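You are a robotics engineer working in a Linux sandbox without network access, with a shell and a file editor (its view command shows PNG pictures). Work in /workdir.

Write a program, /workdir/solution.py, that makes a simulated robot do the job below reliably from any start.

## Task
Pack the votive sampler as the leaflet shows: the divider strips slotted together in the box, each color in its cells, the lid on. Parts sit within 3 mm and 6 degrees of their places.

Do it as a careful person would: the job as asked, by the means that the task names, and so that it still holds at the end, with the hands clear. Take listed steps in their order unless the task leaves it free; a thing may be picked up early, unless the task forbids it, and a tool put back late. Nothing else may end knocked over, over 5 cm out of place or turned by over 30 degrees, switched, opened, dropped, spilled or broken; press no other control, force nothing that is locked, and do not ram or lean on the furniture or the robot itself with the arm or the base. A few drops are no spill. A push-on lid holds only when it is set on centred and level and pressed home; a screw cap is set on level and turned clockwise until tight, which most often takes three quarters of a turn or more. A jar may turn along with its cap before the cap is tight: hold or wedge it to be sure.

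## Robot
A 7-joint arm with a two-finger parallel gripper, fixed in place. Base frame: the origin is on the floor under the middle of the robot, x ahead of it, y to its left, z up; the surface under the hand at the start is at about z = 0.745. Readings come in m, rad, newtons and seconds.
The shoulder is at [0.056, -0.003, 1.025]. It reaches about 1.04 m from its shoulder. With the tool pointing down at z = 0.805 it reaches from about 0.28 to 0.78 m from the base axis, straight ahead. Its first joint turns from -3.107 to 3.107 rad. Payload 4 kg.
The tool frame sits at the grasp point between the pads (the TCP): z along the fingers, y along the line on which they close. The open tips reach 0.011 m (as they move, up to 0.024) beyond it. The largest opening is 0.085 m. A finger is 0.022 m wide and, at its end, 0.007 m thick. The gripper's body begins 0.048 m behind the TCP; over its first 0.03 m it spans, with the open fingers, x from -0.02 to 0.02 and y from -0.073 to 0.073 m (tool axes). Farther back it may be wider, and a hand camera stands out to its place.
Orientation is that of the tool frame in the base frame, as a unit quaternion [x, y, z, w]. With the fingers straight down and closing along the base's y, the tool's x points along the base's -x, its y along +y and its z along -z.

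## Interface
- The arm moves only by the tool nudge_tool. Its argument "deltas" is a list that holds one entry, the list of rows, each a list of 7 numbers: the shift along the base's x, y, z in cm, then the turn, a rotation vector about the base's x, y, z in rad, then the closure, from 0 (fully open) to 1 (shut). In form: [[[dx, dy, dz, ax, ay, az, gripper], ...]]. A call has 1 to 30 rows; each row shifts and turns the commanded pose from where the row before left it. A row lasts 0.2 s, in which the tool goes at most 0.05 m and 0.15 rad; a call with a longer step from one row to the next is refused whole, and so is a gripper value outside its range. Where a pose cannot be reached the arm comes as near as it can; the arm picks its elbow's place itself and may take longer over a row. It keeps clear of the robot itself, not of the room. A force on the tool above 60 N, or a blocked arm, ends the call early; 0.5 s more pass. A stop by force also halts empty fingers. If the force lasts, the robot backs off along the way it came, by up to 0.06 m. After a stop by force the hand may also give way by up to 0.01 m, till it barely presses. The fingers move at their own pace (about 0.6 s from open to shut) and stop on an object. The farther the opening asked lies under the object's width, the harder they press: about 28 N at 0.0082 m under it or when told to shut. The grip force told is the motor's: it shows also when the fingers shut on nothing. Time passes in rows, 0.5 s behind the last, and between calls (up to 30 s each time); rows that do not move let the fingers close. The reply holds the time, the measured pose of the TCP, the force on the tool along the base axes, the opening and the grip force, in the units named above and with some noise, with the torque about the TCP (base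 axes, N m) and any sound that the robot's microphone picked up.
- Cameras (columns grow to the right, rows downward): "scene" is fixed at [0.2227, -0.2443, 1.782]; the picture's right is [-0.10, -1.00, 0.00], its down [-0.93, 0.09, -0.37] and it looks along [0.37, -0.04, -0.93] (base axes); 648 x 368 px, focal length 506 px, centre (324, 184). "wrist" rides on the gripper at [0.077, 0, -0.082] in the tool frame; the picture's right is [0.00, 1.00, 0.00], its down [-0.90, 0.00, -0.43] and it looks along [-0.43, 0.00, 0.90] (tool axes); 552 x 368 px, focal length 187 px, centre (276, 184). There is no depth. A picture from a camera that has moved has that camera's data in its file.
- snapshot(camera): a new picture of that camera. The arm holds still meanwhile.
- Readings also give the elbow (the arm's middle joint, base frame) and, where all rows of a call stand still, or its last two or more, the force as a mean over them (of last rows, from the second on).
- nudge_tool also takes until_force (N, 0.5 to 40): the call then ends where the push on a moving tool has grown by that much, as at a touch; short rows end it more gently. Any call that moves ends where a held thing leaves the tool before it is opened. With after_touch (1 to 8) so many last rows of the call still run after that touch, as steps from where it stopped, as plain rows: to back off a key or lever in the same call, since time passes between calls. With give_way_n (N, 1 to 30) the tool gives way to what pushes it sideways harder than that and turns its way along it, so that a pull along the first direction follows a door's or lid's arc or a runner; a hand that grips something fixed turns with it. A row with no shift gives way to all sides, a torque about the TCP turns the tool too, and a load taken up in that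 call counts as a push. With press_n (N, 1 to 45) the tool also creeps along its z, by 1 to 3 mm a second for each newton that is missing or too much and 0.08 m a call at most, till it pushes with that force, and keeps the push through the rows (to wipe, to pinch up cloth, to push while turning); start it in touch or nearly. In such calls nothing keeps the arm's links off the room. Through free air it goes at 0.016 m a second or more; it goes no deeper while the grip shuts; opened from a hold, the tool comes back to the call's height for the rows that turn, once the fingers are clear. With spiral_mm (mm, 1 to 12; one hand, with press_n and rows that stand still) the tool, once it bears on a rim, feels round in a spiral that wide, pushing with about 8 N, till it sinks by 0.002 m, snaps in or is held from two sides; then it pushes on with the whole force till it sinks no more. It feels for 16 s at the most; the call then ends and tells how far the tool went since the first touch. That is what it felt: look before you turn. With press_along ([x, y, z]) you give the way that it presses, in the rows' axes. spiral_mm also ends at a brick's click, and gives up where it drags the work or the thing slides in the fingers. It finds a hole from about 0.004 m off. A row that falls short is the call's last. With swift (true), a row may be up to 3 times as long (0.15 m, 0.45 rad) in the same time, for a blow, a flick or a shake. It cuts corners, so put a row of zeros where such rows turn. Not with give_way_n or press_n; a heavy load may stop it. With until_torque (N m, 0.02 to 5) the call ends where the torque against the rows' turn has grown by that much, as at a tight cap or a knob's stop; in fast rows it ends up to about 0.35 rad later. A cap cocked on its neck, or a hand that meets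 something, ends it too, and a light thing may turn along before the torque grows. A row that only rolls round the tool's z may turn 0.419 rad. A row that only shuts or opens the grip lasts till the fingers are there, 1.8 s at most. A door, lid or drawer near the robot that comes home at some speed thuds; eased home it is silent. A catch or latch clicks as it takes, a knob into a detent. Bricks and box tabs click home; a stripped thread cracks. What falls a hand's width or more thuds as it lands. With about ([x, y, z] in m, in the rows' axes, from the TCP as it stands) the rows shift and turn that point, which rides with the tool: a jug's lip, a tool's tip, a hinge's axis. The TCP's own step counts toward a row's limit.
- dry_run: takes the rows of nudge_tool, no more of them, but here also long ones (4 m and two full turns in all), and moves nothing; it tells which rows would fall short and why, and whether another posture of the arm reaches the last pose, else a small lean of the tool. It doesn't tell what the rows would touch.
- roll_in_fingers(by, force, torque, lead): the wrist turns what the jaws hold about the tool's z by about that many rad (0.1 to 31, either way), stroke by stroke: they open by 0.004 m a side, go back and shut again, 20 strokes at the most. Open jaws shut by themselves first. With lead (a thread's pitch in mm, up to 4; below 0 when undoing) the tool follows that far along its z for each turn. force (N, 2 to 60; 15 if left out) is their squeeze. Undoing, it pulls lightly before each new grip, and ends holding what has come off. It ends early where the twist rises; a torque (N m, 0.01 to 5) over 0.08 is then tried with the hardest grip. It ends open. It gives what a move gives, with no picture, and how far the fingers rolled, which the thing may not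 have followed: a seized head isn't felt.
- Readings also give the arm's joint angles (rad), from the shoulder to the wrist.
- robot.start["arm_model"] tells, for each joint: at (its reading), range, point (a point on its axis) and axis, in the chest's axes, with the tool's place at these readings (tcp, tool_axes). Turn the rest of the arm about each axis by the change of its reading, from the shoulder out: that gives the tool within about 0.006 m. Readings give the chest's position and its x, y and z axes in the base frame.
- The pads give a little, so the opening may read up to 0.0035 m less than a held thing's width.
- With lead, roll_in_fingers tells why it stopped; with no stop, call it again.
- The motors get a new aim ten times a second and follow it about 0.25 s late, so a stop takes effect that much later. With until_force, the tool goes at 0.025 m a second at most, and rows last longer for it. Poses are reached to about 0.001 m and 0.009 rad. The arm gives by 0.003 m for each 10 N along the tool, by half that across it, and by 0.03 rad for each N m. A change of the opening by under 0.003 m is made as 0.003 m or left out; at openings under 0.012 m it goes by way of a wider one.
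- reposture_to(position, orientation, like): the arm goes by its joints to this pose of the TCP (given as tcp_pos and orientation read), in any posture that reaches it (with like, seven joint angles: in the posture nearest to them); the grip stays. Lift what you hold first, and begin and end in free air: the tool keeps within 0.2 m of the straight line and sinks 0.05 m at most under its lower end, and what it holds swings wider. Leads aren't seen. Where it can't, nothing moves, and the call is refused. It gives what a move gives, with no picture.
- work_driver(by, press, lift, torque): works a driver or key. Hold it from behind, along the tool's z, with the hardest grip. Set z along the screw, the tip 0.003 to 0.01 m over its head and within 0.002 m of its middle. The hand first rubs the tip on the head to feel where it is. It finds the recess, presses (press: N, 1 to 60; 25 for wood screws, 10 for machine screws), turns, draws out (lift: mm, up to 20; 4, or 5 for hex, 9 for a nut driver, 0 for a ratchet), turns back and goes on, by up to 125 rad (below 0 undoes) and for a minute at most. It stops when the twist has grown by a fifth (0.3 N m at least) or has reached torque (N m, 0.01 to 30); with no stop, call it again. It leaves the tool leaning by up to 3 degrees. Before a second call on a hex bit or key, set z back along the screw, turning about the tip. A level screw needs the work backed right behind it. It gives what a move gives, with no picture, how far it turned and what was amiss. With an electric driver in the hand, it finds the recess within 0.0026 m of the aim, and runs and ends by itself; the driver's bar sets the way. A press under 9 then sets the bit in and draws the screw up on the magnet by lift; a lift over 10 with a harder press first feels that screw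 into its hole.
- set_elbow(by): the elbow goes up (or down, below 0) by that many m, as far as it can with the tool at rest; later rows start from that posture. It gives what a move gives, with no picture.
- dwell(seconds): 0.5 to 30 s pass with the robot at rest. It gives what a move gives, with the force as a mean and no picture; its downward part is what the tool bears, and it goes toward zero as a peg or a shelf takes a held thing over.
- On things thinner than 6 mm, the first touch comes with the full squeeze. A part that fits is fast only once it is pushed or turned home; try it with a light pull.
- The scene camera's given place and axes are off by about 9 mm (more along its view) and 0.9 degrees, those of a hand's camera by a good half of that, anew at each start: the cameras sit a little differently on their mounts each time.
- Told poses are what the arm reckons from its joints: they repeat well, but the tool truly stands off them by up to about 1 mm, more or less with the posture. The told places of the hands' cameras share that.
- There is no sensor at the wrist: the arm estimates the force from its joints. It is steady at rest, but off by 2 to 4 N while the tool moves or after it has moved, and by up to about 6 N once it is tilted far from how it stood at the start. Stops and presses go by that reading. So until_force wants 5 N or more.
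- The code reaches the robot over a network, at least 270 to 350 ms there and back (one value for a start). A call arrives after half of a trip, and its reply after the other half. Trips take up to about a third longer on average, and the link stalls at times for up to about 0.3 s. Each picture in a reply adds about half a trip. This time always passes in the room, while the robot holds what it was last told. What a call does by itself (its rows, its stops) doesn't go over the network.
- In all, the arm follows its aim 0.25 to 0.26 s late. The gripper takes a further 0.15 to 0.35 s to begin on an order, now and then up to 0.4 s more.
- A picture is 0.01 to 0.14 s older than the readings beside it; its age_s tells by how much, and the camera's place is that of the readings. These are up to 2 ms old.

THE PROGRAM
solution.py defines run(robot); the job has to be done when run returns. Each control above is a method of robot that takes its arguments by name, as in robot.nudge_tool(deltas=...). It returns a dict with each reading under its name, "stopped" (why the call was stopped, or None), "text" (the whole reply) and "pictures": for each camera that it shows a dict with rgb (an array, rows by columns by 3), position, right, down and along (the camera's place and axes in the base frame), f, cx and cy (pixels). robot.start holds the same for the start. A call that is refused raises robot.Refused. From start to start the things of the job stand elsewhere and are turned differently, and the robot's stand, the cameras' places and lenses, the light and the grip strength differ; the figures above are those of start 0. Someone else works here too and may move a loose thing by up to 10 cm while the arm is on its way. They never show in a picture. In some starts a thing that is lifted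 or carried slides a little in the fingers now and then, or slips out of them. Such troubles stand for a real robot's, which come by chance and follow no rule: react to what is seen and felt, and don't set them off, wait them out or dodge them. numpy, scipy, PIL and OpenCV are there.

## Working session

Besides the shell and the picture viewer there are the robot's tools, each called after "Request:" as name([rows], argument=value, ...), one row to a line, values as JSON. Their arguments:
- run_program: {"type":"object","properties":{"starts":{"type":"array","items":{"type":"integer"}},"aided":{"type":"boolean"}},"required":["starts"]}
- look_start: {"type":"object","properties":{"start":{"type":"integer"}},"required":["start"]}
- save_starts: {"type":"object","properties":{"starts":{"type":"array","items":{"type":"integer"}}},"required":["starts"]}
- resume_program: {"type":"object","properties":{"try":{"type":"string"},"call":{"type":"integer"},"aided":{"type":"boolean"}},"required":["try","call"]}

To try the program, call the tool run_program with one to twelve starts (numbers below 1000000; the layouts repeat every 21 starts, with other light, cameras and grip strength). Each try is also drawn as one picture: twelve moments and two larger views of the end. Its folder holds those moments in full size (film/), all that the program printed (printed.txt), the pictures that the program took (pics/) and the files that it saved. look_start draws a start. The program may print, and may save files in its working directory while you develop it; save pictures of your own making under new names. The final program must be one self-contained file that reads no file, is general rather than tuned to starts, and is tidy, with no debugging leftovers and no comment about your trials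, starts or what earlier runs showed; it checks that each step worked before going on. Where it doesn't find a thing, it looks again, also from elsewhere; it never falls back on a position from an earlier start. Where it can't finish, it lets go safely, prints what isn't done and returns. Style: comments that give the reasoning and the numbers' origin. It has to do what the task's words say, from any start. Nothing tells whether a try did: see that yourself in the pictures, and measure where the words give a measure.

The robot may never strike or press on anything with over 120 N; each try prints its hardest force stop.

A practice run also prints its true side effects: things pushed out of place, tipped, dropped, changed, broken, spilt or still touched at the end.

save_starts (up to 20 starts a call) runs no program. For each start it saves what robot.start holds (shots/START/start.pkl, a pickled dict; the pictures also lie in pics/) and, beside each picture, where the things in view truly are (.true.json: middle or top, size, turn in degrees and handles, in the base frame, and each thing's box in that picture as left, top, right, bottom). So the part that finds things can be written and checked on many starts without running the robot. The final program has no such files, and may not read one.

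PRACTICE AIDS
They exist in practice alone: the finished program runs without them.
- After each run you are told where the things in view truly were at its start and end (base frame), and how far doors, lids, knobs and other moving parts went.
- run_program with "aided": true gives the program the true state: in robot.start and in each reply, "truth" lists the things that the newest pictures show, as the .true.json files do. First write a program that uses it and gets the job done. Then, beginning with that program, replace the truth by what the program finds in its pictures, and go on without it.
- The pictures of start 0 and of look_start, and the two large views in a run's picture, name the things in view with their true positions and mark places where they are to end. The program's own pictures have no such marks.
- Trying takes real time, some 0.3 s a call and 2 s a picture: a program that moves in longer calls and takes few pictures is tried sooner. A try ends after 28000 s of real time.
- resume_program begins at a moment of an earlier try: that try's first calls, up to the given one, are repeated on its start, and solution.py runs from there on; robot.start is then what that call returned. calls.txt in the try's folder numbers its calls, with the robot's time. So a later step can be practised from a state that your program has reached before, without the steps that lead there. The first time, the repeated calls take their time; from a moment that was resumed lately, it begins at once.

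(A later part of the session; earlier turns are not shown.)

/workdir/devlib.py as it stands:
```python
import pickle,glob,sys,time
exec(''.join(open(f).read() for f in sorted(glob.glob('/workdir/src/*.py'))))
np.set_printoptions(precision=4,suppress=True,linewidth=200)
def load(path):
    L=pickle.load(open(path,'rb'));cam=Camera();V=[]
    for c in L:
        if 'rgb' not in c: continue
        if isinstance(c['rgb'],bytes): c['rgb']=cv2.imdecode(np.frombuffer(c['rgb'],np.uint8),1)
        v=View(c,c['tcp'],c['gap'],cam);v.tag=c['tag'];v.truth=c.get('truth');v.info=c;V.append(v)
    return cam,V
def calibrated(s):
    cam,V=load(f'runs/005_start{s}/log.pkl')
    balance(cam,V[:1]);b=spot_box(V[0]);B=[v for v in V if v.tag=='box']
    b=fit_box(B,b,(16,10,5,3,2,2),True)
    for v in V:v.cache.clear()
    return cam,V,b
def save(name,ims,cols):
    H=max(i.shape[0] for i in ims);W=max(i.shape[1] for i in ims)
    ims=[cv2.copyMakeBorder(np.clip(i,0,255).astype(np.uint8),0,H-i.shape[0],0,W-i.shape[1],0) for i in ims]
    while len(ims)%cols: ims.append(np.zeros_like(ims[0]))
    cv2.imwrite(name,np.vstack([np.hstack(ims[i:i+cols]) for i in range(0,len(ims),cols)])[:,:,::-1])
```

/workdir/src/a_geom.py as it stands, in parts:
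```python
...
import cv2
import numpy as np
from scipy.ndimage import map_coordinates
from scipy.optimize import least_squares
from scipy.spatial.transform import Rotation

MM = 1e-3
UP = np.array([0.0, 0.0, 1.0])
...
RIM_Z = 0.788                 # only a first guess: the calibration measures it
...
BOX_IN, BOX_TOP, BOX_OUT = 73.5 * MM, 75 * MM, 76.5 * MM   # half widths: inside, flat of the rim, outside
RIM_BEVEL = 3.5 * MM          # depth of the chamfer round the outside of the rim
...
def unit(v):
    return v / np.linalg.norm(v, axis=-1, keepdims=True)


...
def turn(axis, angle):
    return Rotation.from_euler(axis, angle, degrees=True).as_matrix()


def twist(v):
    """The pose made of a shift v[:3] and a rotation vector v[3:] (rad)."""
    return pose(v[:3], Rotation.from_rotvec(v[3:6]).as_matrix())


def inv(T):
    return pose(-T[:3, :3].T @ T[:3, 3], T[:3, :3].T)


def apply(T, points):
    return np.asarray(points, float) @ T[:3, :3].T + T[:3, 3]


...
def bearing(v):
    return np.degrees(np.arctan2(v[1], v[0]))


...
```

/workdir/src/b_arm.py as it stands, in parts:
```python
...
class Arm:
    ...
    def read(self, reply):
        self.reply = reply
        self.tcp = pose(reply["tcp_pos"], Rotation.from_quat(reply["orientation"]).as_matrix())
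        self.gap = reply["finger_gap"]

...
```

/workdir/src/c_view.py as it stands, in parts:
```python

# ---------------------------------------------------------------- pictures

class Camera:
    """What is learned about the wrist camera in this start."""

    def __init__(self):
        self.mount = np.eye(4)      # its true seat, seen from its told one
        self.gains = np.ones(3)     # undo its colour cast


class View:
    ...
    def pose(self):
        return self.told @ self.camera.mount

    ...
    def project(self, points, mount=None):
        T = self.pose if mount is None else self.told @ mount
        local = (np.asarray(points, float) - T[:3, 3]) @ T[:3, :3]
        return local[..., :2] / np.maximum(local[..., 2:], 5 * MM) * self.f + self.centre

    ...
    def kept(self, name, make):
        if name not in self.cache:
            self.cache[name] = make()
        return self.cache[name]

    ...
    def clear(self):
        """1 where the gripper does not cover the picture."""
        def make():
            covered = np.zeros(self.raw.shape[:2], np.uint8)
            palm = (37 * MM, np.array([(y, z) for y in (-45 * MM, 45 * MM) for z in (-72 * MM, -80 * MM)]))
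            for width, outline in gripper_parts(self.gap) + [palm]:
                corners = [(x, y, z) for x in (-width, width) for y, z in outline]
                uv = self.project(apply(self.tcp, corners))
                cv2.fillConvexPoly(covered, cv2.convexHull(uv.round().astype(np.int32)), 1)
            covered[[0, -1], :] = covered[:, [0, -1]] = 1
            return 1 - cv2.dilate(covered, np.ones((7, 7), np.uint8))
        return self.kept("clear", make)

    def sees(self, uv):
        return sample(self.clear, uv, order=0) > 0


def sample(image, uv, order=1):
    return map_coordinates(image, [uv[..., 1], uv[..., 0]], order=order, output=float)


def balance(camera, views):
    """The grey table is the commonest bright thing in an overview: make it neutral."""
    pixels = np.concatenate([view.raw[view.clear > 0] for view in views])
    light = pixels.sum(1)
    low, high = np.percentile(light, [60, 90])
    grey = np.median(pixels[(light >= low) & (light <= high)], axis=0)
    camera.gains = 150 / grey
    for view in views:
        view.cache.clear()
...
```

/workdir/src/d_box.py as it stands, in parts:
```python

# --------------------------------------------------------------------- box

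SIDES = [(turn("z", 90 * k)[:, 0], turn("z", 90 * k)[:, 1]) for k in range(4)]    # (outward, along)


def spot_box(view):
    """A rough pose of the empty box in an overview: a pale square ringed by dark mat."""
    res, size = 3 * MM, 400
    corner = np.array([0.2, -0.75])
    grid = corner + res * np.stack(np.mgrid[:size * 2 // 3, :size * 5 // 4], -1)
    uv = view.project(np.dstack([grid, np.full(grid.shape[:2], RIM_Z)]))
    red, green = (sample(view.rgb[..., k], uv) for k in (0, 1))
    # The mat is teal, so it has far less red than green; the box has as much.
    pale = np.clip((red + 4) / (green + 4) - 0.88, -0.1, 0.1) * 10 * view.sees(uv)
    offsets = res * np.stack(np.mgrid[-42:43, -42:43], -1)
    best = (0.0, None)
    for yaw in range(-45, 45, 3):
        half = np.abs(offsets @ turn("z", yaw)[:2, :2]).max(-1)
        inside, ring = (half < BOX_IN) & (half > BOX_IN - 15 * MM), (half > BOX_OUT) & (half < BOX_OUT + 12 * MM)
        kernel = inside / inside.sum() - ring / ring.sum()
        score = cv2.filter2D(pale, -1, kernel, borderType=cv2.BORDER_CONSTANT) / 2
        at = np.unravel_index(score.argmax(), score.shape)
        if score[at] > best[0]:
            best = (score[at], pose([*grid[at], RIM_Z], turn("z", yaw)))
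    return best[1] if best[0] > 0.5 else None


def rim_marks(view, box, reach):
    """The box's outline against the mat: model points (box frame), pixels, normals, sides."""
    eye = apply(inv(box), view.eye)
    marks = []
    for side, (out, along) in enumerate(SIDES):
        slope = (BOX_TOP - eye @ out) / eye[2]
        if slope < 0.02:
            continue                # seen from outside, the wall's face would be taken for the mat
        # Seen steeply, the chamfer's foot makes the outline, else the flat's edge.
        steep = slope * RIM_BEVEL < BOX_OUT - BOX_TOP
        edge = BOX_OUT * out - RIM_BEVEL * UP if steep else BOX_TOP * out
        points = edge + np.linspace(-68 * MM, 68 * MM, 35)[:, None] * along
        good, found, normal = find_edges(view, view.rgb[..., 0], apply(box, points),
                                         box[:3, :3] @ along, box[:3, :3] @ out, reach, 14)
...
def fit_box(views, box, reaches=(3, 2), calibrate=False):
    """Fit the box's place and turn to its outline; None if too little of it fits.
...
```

View /workdir/start0/pics/000_scene.png

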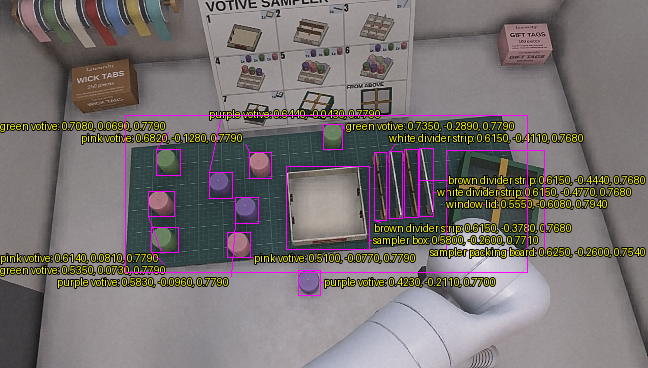

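```bash
cd /workdir && cat > t2.py <<'E'
from devlib import *
cam,V,b=calibrated(9)
print([v.tag for v in V])
for t in V[0].truth: print(t)
ims=[v.rgb for v in V if v.tag in('survey',)]+[v.rgb for v in V if v.tag in('strips',)]+[v.rgb for v in V if v.tag in('lid',)][:1]
save('pics/a.png',ims,3)
E
python t2.py
```

```text
['survey', 'survey', 'survey', 'box', 'box', 'box', 'box', 'box', 'box', 'strips', 'strips', 'lid', 'lid', 'votive', 'votive', 'votive', 'votive', 'votive', 'votive', 'votive', 'votive', 'votive', 'votive', 'votive', 'votive', 'votive']
{'name': 'brown divider strip', 'centre': [0.615, -0.228, 0.768], 'size': [0.146, 0.003, 0.028], 'yaw': 0.0, 'tilt': 0, 'foot_top_z': [0.754, 0.782]}
{'name': 'white divider strip', 'centre': [0.615, -0.261, 0.768], 'size': [0.146, 0.003, 0.028], 'yaw': 0.0, 'tilt': 0, 'foot_top_z': [0.754, 0.782]}
{'name': 'brown divider strip', 'centre': [0.615, -0.294, 0.768], 'size': [0.146, 0.003, 0.028], 'yaw': 0.0, 'tilt': 0, 'foot_top_z': [0.754, 0.782]}
{'name': 'white divider strip', 'centre': [0.615, -0.327, 0.768], 'size': [0.146, 0.003, 0.028], 'yaw': 0.0, 'tilt': 0, 'foot_top_z': [0.754, 0.782]}
{'name': 'pink votive', 'centre': [0.5, 0.076, 0.779], 'size': [0.042, 0.042, 0.05], 'yaw': 23.0, 'tilt': 0, 'foot_top_z': [0.754, 0.803]}
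{'name': 'pink votive', 'centre': [0.736, -0.031, 0.779], 'size': [0.042, 0.042, 0.05], 'yaw': -39.0, 'tilt': 0, 'foot_top_z': [0.754, 0.803]}
{'name': 'pink votive', 'centre': [0.629, 0.268, 0.779], 'size': [0.042, 0.042, 0.05], 'yaw': -45.0, 'tilt': 0, 'foot_top_z': [0.754, 0.803]}
{'name': 'green votive', 'centre': [0.434, 0.186, 0.765], 'size': [0.042, 0.042, 0.05], 'yaw': -87.0, 'tilt': 88, 'foot_top_z': [0.736, 0.795]}
{'name': 'green votive', 'centre': [0.702, -0.164, 0.779], 'size': [0.042, 0.042, 0.05], 'yaw': -102.0, 'tilt': 0, 'foot_top_z': [0.754, 0.803]}
{'name': 'green votive', 'centre': [0.81, 0.18, 0.765], 'size': [0.042, 0.042, 0.05], 'yaw': 90.0, 'tilt': 88, 'foot_top_z': [0.737, 0.794]}
{'name': 'purple votive', 'centre': [0.411, -0.104, 0.77], 'size': [0.042, 0.042, 0.05], 'yaw': -145.0, 'tilt': 0, 'foot_top_z': [0.745, 0.794]}
{'name': 'purple votive', 'centre': [0.713, 0.109, 0.779], 'size': [0.042, 0.042, 0.05], 'yaw': 80.0, 'tilt': 0, 'foot_top_z': [0.754, 0.803]}
{'name': 'purple votive', 'centre': [0.623, 0.104, 0.779], 'size': [0.042, 0.042, 0.05], 'yaw': 3.0, 'tilt': 0, 'foot_top_z': [0.754, 0.803]}
{'name': 'window lid', 'centre': [0.582, -0.503, 0.794], 'size': [0.161, 0.161, 0.08], 'yaw': -5.0, 'tilt': 0, 'foot_top_z': [0.754, 0.834]}
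{'name': 'sampler box', 'centre': [0.58, -0.11, 0.771], 'size': [0.161, 0.161, 0.034], 'yaw': -90.0, 'tilt': 0, 'foot_top_z': [0.754, 0.788]}
{'name': 'sampler packing board', 'centre': [0.625, -0.11, 0.754], 'size': [0.84, 0.28, 0.018], 'yaw': -90.0, 'tilt': 0, 'foot_top_z': [0.745, 0.763]}
```

View /workdir/pics/a.png

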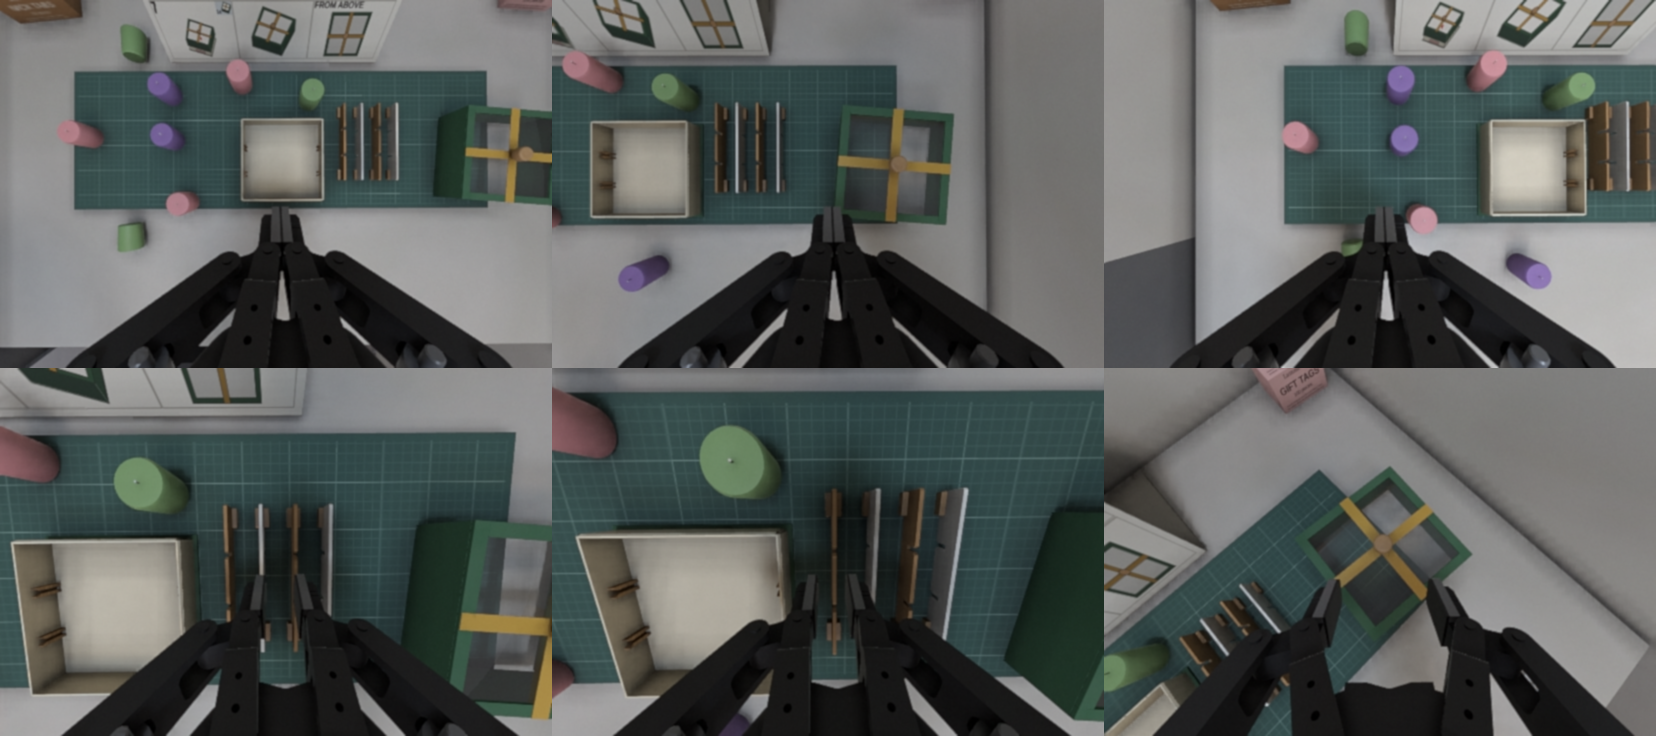

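```bash
cd /workdir && cat > t3.py <<'E'
from devlib import *
import matplotlib; 
E
python -c "import matplotlib; print(matplotlib.__version__)"; cat > t3.py <<'E'
from devlib import *
ims=[]
for s in (1,5,9,13,16,7):
    cam,V,b=calibrated(s)
    print(s,cam.gains)
    H=np.zeros((400,400))
    for v in V:
        c=v.rgb[v.clear>0]+4
        c=c[c.sum(1)>60]
        a=np.log(c[:,0]/c[:,1]);bb=np.log(c[:,2]/c[:,1])
        H+=np.histogram2d(-bb,a,400,[[-1.25,1.25],[-1.25,1.25]])[0]
    im=cv2.applyColorMap((np.log1p(H)/np.log1p(H.max())*255).astype(np.uint8),cv2.COLORMAP_INFERNO)[:,:,::-1].copy()
    for k in np.arange(-1,1.1,0.25):
        p=int((k+1.25)*160);im[p,::4]=200;im[::4,p]=200
    ims.append(im)
save('pics/a.png',ims,3)
E
python t3.py
```

```text
1 [0.8671 0.8621 0.8427]
5 [0.7614 0.7772 0.75  ]
9 [0.9036 0.9494 0.9375]
13 [1.0345 0.9036 0.8065]
16 [0.9317 0.9375 0.9036]
7 [0.9317 0.9868 0.9868]Traceback (most recent call last):
  File "<string>", line 1, in <module>
    import matplotlib; print(matplotlib.__version__)
    ^^^^^^^^^^^^^^^^^
ModuleNotFoundError: No module named 'matplotlib'
```

View /workdir/pics/a.png

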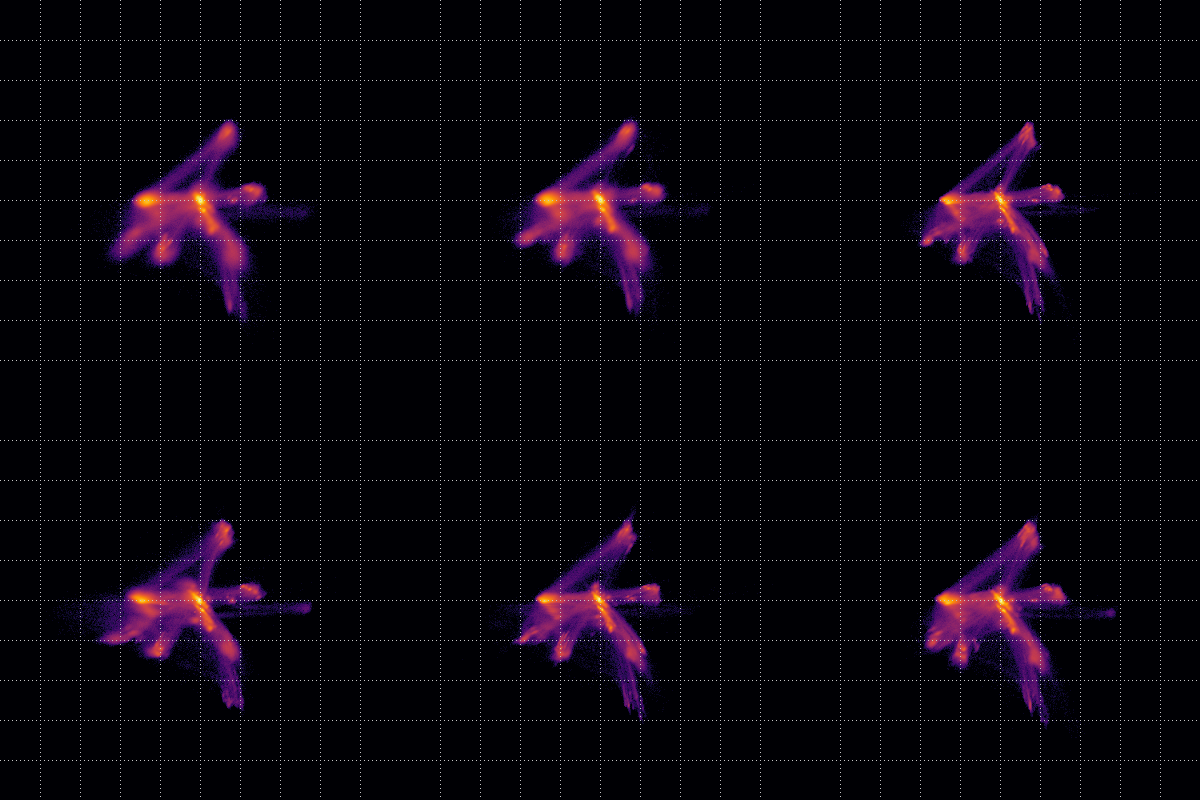

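```bash
cd /workdir && cp -r src src_v0 && python - <<'E'
s=open('src/c_view.py').read()
i=s.index('def sample(')
head=s[:i]
head=head.replace('''# ---------------------------------------------------------------- pictures

''','''# ---------------------------------------------------------------- pictures

# The colours in the room, as log(red / green) and log(blue / green) after white
# balance. These ratios hardly change with the shading.
COLOURS = {"pink": (0.33, 0.06), "purple": (0.17, 0.42), "green": (-0.23, -0.31),
           "mat": (-0.33, 0.0), "lid": (-0.46, -0.26), "ribbon": (0.2, -0.64),
           "brown": (0.2, -0.35), "cream": (0.06, -0.13), "white": (0.0, 0.0), "label": (0.62, -0.07)}


''')
head=head.replace('''    def sees(self, uv):
        return sample(self.clear, uv, order=0) > 0
''','''    def sees(self, uv):
        return sample(self.clear, uv) > 0.99

    def mask(self, *names):
        """1 where the nearest of the known colours is one of these."""
        def labels():
            logs = np.log(self.rgb + 4)
            chroma = logs[..., None, ::2] - logs[..., None, 1:2]
            return ((chroma - np.float32(list(COLOURS.values()))) ** 2).sum(-1).argmin(-1)
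        wanted = np.isin(list(COLOURS), names)
        return self.kept(names, lambda: np.float32(wanted[self.kept("labels", labels)] * self.clear))

    def from_above(self, image, grid, z):
        """An image resampled on a grid of base x, y at the height z."""
        return sample(image, self.project(np.dstack([grid, np.full(grid.shape[:2], z)])))
''').replace("return 1 - cv2.dilate(covered, np.ones((7, 7), np.uint8))","return np.float32(1 - cv2.dilate(covered, np.ones((7, 7), np.uint8)))")
tail='''def sample(image, uv):
    """Bilinear samples of an image; zero outside it."""
    values = cv2.remap(image, np.float32(np.atleast_3d(uv.T).T).clip(-9, 9999), None, cv2.INTER_LINEAR)
    return values.reshape(uv.shape[:-1] + image.shape[2:])


def floor_grid(middle, half, step):
    """Base x, y on a square grid."""
    n = int(half / step)
    return middle[:2] + step * np.stack(np.mgrid[-n:n + 1, -n:n + 1], -1)


def balance(camera, views):
    """The grey table is the commonest bright thing in an overview: make it neutral."""
    pixels = np.concatenate([view.raw[view.clear > 0] for view in views])
    light = pixels.sum(1)
    low, high = np.percentile(light, [60, 90])
    grey = np.median(pixels[(light >= low) & (light <= high)], axis=0)
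    camera.gains = 150 / grey
    for view in views:
        view.cache.clear()


# ----------------------------------------------------------- fitting models

def straight_edge(view, T, start, end, outward, count):
    """Points along a model's edge, and its normals in the picture."""
    points = np.linspace(start, end, count)
    uv = view.project(apply(T, points))
    normal = unit(view.project(apply(T, points + 0.01 * (end - start))) - uv)[:, ::-1] * [1, -1]
    side = np.sum((view.project(apply(T, points + MM * outward)) - uv) * normal, 1)
    return points, normal * np.where(side < 0, -1, 1)[:, None]


def silhouette(view, T, corners):
    """Points about 3 px apart on the outline of a convex model, and its normals in the picture."""
    uv = view.project(apply(T, corners))
    a = cv2.convexHull(np.float32(uv), returnPoints=False)[:, 0]
    b = np.roll(a, -1)
    length = np.linalg.norm(uv[b] - uv[a], axis=1)
    counts = np.clip(np.round(length / 3), 1, 60).astype(int)
    share = np.concatenate([(np.arange(n) + 0.5) / n for n in counts])[:, None]
    a, b = np.repeat(a, counts), np.repeat(b, counts)
    return corners[a] + share * (corners[b] - corners[a]), unit(uv[b] - uv[a])[:, ::-1] * [1, -1]


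class Marks:
    """The edges found in one view near a model's points: where, within `reach`
    pixels along the normals, the colours of `mask` end."""

    def __init__(self, view, T, points, normal, mask, reach):
        uv = view.project(apply(T, points))
        steps = np.arange(-reach - 2, reach + 2.01, 0.25)
        line = uv[:, None] + steps[:, None] * normal[:, None]
        along = normal[:, None, ::-1] * [1, -1]
        rgb, inside = (sum(sample(image, line + k * along) for k in (-0.7, 0, 0.7)) / 3 for image in (view.rgb, mask))
        steps = steps[8:-8]
        ends = np.clip(inside[:, :-16] - inside[:, 16:], 0, 1)
        contrast = np.linalg.norm(rgb[:, 5:-11] - rgb[:, 11:-5], axis=2) * (ends > 0.3)
        best = (contrast * ends / (1 + (steps / reach) ** 2)).argmax(1)
        # The centroid of the contrast's peak places the edge to a fraction of a pixel.
        peak = contrast * (np.abs(np.arange(len(steps)) - best[:, None]) <= 5)
        weight = np.clip(peak - 0.7 * peak.max(1, keepdims=True), 0, None)
        found = uv + (weight @ steps / (weight.sum(1) + 1e-9))[:, None] * normal
        in_sight = view.sees(uv - 2 * normal) & view.sees(uv + 2 * normal)
        good = in_sight & view.sees(found + 2 * normal) & (peak.max(1) > 8) & (np.abs(steps[best]) < reach)
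        self.view, self.expected = view, in_sight.sum()
        self.points, self.found, self.normal = points[good], found[good], normal[good]

    def errors(self, T, mount=None):
        return np.sum((self.view.project(apply(T, self.points), mount) - self.found) * self.normal, 1)


def solve(errors, give, scale):
    """Robust Gauss-Newton from zero. `give` is how far each unknown may
    plausibly move (0 holds it), `scale` the error at which trust halves."""
    free = np.flatnonzero(give)
    prior = (0.5 / np.asarray(give)[free]) ** 2
    v = np.zeros(len(give))
    for _ in range(5):
        e = errors(v)
        J = np.column_stack([(errors(v + 1e-6 * step) - e) / 1e-6 for step in np.eye(len(v))[free]])
        w = 1 / (1 + (e / scale) ** 2)
        v[free] -= np.linalg.solve(J.T @ (w[:, None] * J) + np.diag(prior), J.T @ (w * e) + prior * v[free])
    return v


def fit(views, T, find_marks, give, reaches, axes=np.eye(3)):
    """Move the pose T, by shifts and turns about `axes`, onto the edges in the views.

    Returns it with the share of the edges in sight that then fit, and their number."""
    def moved(v):
        frame = pose(T[:3, 3], axes)
        return frame @ twist(v) @ inv(frame) @ T

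    for reach in reaches:
        marks = [m for view in views for m in find_marks(view, T, reach)]
        if sum(len(m.points) for m in marks) < 8:
            return T, 0.0, 0
        # Blur widens a thing on all sides alike: that is the seventh unknown, in pixels.
        def errors(v):
            return np.concatenate([m.errors(moved(v)) for m in marks]) + v[6]
        v = solve(errors, [*give, 0.1], 0.25 * reach)
        count = int((np.abs(errors(v)) < 1).sum())
        T = moved(v)
    return T, count / sum(m.expected for m in marks), count
'''
open('src/c_view.py','w').write(head+tail+'\n')
open('src/d_box.py','w').write('''
# --------------------------------------------------------------------- box

SIDES = [(turn("z", 90 * k)[:, 0], turn("z", 90 * k)[:, 1]) for k in range(4)]    # (outward, along)
LEVEL = (20 * MM, 20 * MM, 0, 0, 0, 0.2)     # the freedom of a thing that stands flat


def spot_box(view):
    """A rough pose of the empty box in an overview: a pale square ringed by dark mat."""
    step = 3 * MM
    grid = floor_grid(view.eye, 0.45, step)
    pale = view.from_above(view.mask("cream", "white") - view.mask("mat"), grid, RIM_Z)
    offsets = floor_grid(np.zeros(2), 0.126, step)
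    best = (0.0, None)
    for yaw in range(-45, 45, 3):
        half = np.abs(offsets @ turn("z", yaw)[:2, :2]).max(-1)
        inside, ring = (half < BOX_IN) & (half > BOX_IN - 15 * MM), (half > BOX_OUT) & (half < BOX_OUT + 12 * MM)
        kernel = inside / inside.sum() - ring / ring.sum()
        score = cv2.filter2D(pale, -1, kernel, borderType=cv2.BORDER_CONSTANT) / 2
        at = np.unravel_index(score.argmax(), score.shape)
        if score[at] > best[0]:
            best = (score[at], pose([*grid[at], RIM_Z], turn("z", yaw)))
    return best[1] if best[0] > 0.5 else None


def rim_marks(view, box, reach):
    """The outline of the box's rim against the mat."""
    eye = apply(inv(box), view.eye)
    for out, along in SIDES:
        slope = (BOX_TOP - eye @ out) / eye[2]
        if slope > 0.02:            # else the wall is seen from outside
            # Seen steeply, the chamfer's foot makes the outline, else the flat's edge.
            steep = slope * RIM_BEVEL < BOX_OUT - BOX_TOP
            edge = BOX_OUT * out - RIM_BEVEL * UP if steep else BOX_TOP * out
            points, normal = straight_edge(view, box, edge - 68 * MM * along, edge + 68 * MM * along, out, 35)
            yield Marks(view, box, points, normal, view.mask("cream", "white", "brown"), reach)


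def calibrate(views, box):
    """Fit the box's pose and the camera's seat to views from several sides; None if they do not fit."""
    camera = views[0].camera

    def unpack(v):
        return box @ twist(v), camera.mount @ twist(v[7:])

    def errors(v):
        moved, mount = unpack(v)
        return np.concatenate([m.errors(moved, mount) for m in marks]) + v[6]

    for reach in (16, 10, 5, 3, 2, 2):
        marks = [m for view in views for m in rim_marks(view, box, reach)]
        if sum(len(m.points) for m in marks) < 50 * len(views):
            return None
        v = solve(errors, [0.02, 0.02, 0.01, 0, 0, 0.1, 0.2] + [0.005] * 3 + [0.01] * 3, 0.15 * reach)
        share = np.mean(np.abs(errors(v)) < 0.7)
        box, camera.mount = unpack(v)
    for view in views:
        view.cache.clear()
    return box if share > 0.7 else None

''')
s=open('devlib.py').read()
s=s.replace("b=fit_box(B,b,(16,10,5,3,2,2),True)","b=calibrate(B+V[:1],b)")
open('devlib.py','w').write(s)
E
sed -i 's/^from scipy.ndimage.*$//; s/^from scipy.optimize.*$//' src/a_geom.py; python - <<'E'
s=open('/workdir/src/a_geom.py').read()
s=s.replace("import numpy as np\n\n\nfrom","import numpy as np\nfrom")
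open('/workdir/src/a_geom.py','w').write(s)
E
cat > t4.py <<'E'
from devlib import *
for s in (1,5,9,13,16,7):
  for extra in (0,1,3):
    cam,V=load(f'runs/005_start{s}/log.pkl')
    balance(cam,V[:1]);t0=time.time();b0=spot_box(V[0]);B=[v for v in V if v.tag=='box']
    b=calibrate(B+V[:extra],b0)
    tr=[t for t in V[0].truth if t['name']=='sampler box'][0]['centre']
    print(s,extra,(b0[:2,3]-tr[:2])*1e3,(b[:2,3]-tr[:2])*1e3,b[2,3].round(4),round(bearing(b[:3,0]),2),cam.mount[:3,3]*1e3,Rotation.from_matrix(cam.mount[:3,:3]).as_rotvec()*1e3,round(time.time()-t0,2))
    if extra==1:
      for v in B+V[:1]:
        T,sh,n=fit([v],b,rim_marks,LEVEL,(3,2));print('     ',((T-b)[:2,3]*1e3).round(2),round(bearing(T[:3,0]),2),round(sh,2),n,end='')
      print()
E
python t4.py
```

```text
1 0 [-0.2  3.4] [-0.1084 -0.0545] 0.7879 0.57 [ 1.6912  2.068  -7.4568] [ 10.354    9.5526 -11.7532] 0.71
1 1 [-0.2  3.4] [-0.081  -0.0666] 0.7873 0.52 [ 1.5353  1.1864 -8.0681] [  4.5453  10.1344 -10.3562] 0.69
      [0.02 0.1 ] 0.54 0.99 122      [0.24 0.1 ] 0.54 0.65 79      [ 0.14 -0.03] 0.61 0.76 97      [0.27 0.05] 0.45 0.77 103      [-0.07  0.01] 0.45 0.85 106      [ 0.23 -0.15] 0.52 0.72 88      [0.23 0.01] 0.55 1.0 126
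1 3 [-0.2  3.4] [-0.0814 -0.0685] 0.7872 0.04 [ 1.496   1.3906 -8.0217] [ 5.5475  8.5082 -2.1518] 0.84
5 0 [1. 1.] [0.8032 0.4421] 0.7877 -0.26 [ 3.4729  0.7181 -0.8063] [ 6.7951 -8.9503  8.403 ] 0.65
5 1 [1. 1.] [0.7977 0.4407] 0.7873 -0.25 [ 3.6638  0.3706 -1.155 ] [ 4.122  -9.634   7.6316] 0.7
      [ 0.05 -0.2 ] -0.23 1.0 123      [-0.17  0.15] -0.29 0.7 86      [-0.02  0.01] -0.19 0.71 87      [ 0.1  -0.02] -0.21 0.76 103      [-0.02  0.07] -0.26 0.94 114      [0.35 0.03] -0.34 0.71 87      [0.1  0.01] -0.37 0.94 127
5 3 [1. 1.] [0.8118 0.4383] 0.7873 0.11 [ 3.8656  0.1824 -1.2043] [ 3.1726 -9.1261  1.1414] 0.84
9 0 [-0.5 -2.3] [ 0.1891 -1.0726] 0.7878 0.42 [-3.2118  0.7948 -5.8724] [ 9.3778  5.8925 -0.1649] 0.67
9 1 [-0.5 -2.3] [ 0.2019 -1.0958] 0.7873 0.27 [-2.4639  0.5221 -6.3358] [6.9645 1.5809 0.8345] 0.68
      [0.1  0.04] 0.33 1.0 124      [ 0.09 -0.02] 0.22 0.71 86      [-0.01  0.12] 0.2 0.92 117      [ 0.08 -0.03] 0.2 0.77 102      [0.26 0.02] 0.16 0.72 91      [ 0.06 -0.07] 0.33 0.69 86      [ 0.11 -0.16] 0.31 1.0 127
9 3 [-0.5 -2.3] [ 0.2033 -1.0868] 0.7873 -0.08 [-2.6082  0.6315 -6.3485] [7.588  0.9034 7.1614] 0.84
13 0 [0.6 1. ] [-0.5508 -0.4862] 0.7875 -0.38 [2.895  1.5095 3.4824] [ 2.976  -6.8095  4.6581] 0.66
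13 1 [0.6 1. ] [-0.5517 -0.4875] 0.7872 -0.39 [2.8604 1.4785 3.3375] [ 2.3913 -6.5973  4.7816] 0.67
      [0.08 0.02] -0.35 1.0 123      [-0.08 -0.17] -0.53 0.7 86      [ 0.04 -0.03] -0.31 0.82 97      [0.   0.01] -0.38 0.69 69      [0.02 0.03] -0.43 0.97 110      [ 0.1 -0.2] -0.37 0.72 89      [0.07 0.02] -0.37 1.0 105
13 3 [0.6 1. ] [-0.5137 -0.4985] 0.7872 -0.06 [2.6794 1.1885 3.2188] [ 0.6578 -4.3065 -0.367 ] 0.84
16 0 [-4.9  0.2] [-0.7223  0.6259] 0.7877 0.13 [-0.3242 -3.2651  0.4184] [-4.3662 -0.6041 -8.3219] 0.67
16 1 [-4.9  0.2] [-0.7248  0.6227] 0.7873 0.15 [-0.23   -3.2812  0.1845] [-5.003  -1.0415 -8.8115] 0.68
      [0.   0.05] 0.13 1.0 125      [0.23 0.1 ] 0.13 0.72 89      [-0.03 -0.11] 0.21 0.9 113      [0.14 0.01] 0.13 0.77 105      [-0.07 -0.  ] 0.14 0.8 98      [ 0.24 -0.15] 0.18 0.72 89      [0.04 0.01] 0.23 1.0 105
16 3 [-4.9  0.2] [-0.7243  0.6238] 0.7873 0.07 [-0.4961 -3.3726  0.2007] [-5.4292 -0.0332 -6.8408] 0.81
7 0 [-3.5  4.4] [ 0.1809 -0.316 ] 0.7876 0.13 [ 2.8932 -3.3303  1.1789] [ 6.3699  3.9695 -5.2621] 0.65
7 1 [-3.5  4.4] [ 0.1865 -0.3208] 0.7871 -0.07 [ 2.9993 -3.6848  0.8284] [ 3.6091  2.8233 -2.0762] 0.66
      [0.11 0.04] -0.08 1.0 124      [-0.02 -0.11] -0.07 0.72 88      [0.09 0.04] -0.0 0.73 94      [ 0.11 -0.05] -0.1 0.77 105      [0.01 0.15] -0.19 0.79 99      [ 0.16 -0.09] -0.06 0.69 86      [ 0.09 -0.26] 0.21 1.0 105
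7 3 [-3.5  4.4] [ 0.1794 -0.3195] 0.787 -0.01 [ 2.6449 -3.6535  0.792 ] [ 3.6902  4.8233 -2.2775] 0.82
```

```bash
cd /workdir && sed -i 's/B+V\[:1\]/B+V[:3]/' devlib.py && cat >> devlib.py <<'E'
def draw(view,T,marks,zoom=3,crop=None,im=None):
    if im is None: im=cv2.resize(np.clip(view.rgb*1.3,0,255).astype(np.uint8),None,fx=zoom,fy=zoom,interpolation=cv2.INTER_CUBIC)
    P=[]
    for m in marks:
        e=m.errors(T)
        for p,q,k in zip(m.found,view.project(apply(T,m.points)),e):
            cv2.circle(im,tuple(((p+.5)*zoom*16).astype(int)),16,(255,255,0) if abs(k)<1 else (255,0,0),-1,shift=4);P.append(q)
            cv2.circle(im,tuple(((q+.5)*zoom*16).astype(int)),8,(0,0,255),-1,shift=4)
    if crop:
        c=(np.mean(P,0) if P else view.project(T[:3,3]))*zoom
        im=cv2.getRectSubPix(im,(crop,crop),tuple(np.round(c)))
    return im
E
cat > t5.py <<'E'
from devlib import *
cam,V,b=calibrated(1)
ims=[draw(v,b,list(rim_marks(v,b,2)),2,560) for v in V if v.tag=='box']
save('pics/a.png',ims,3)
E
python t5.py
```

```text
(no output)
```

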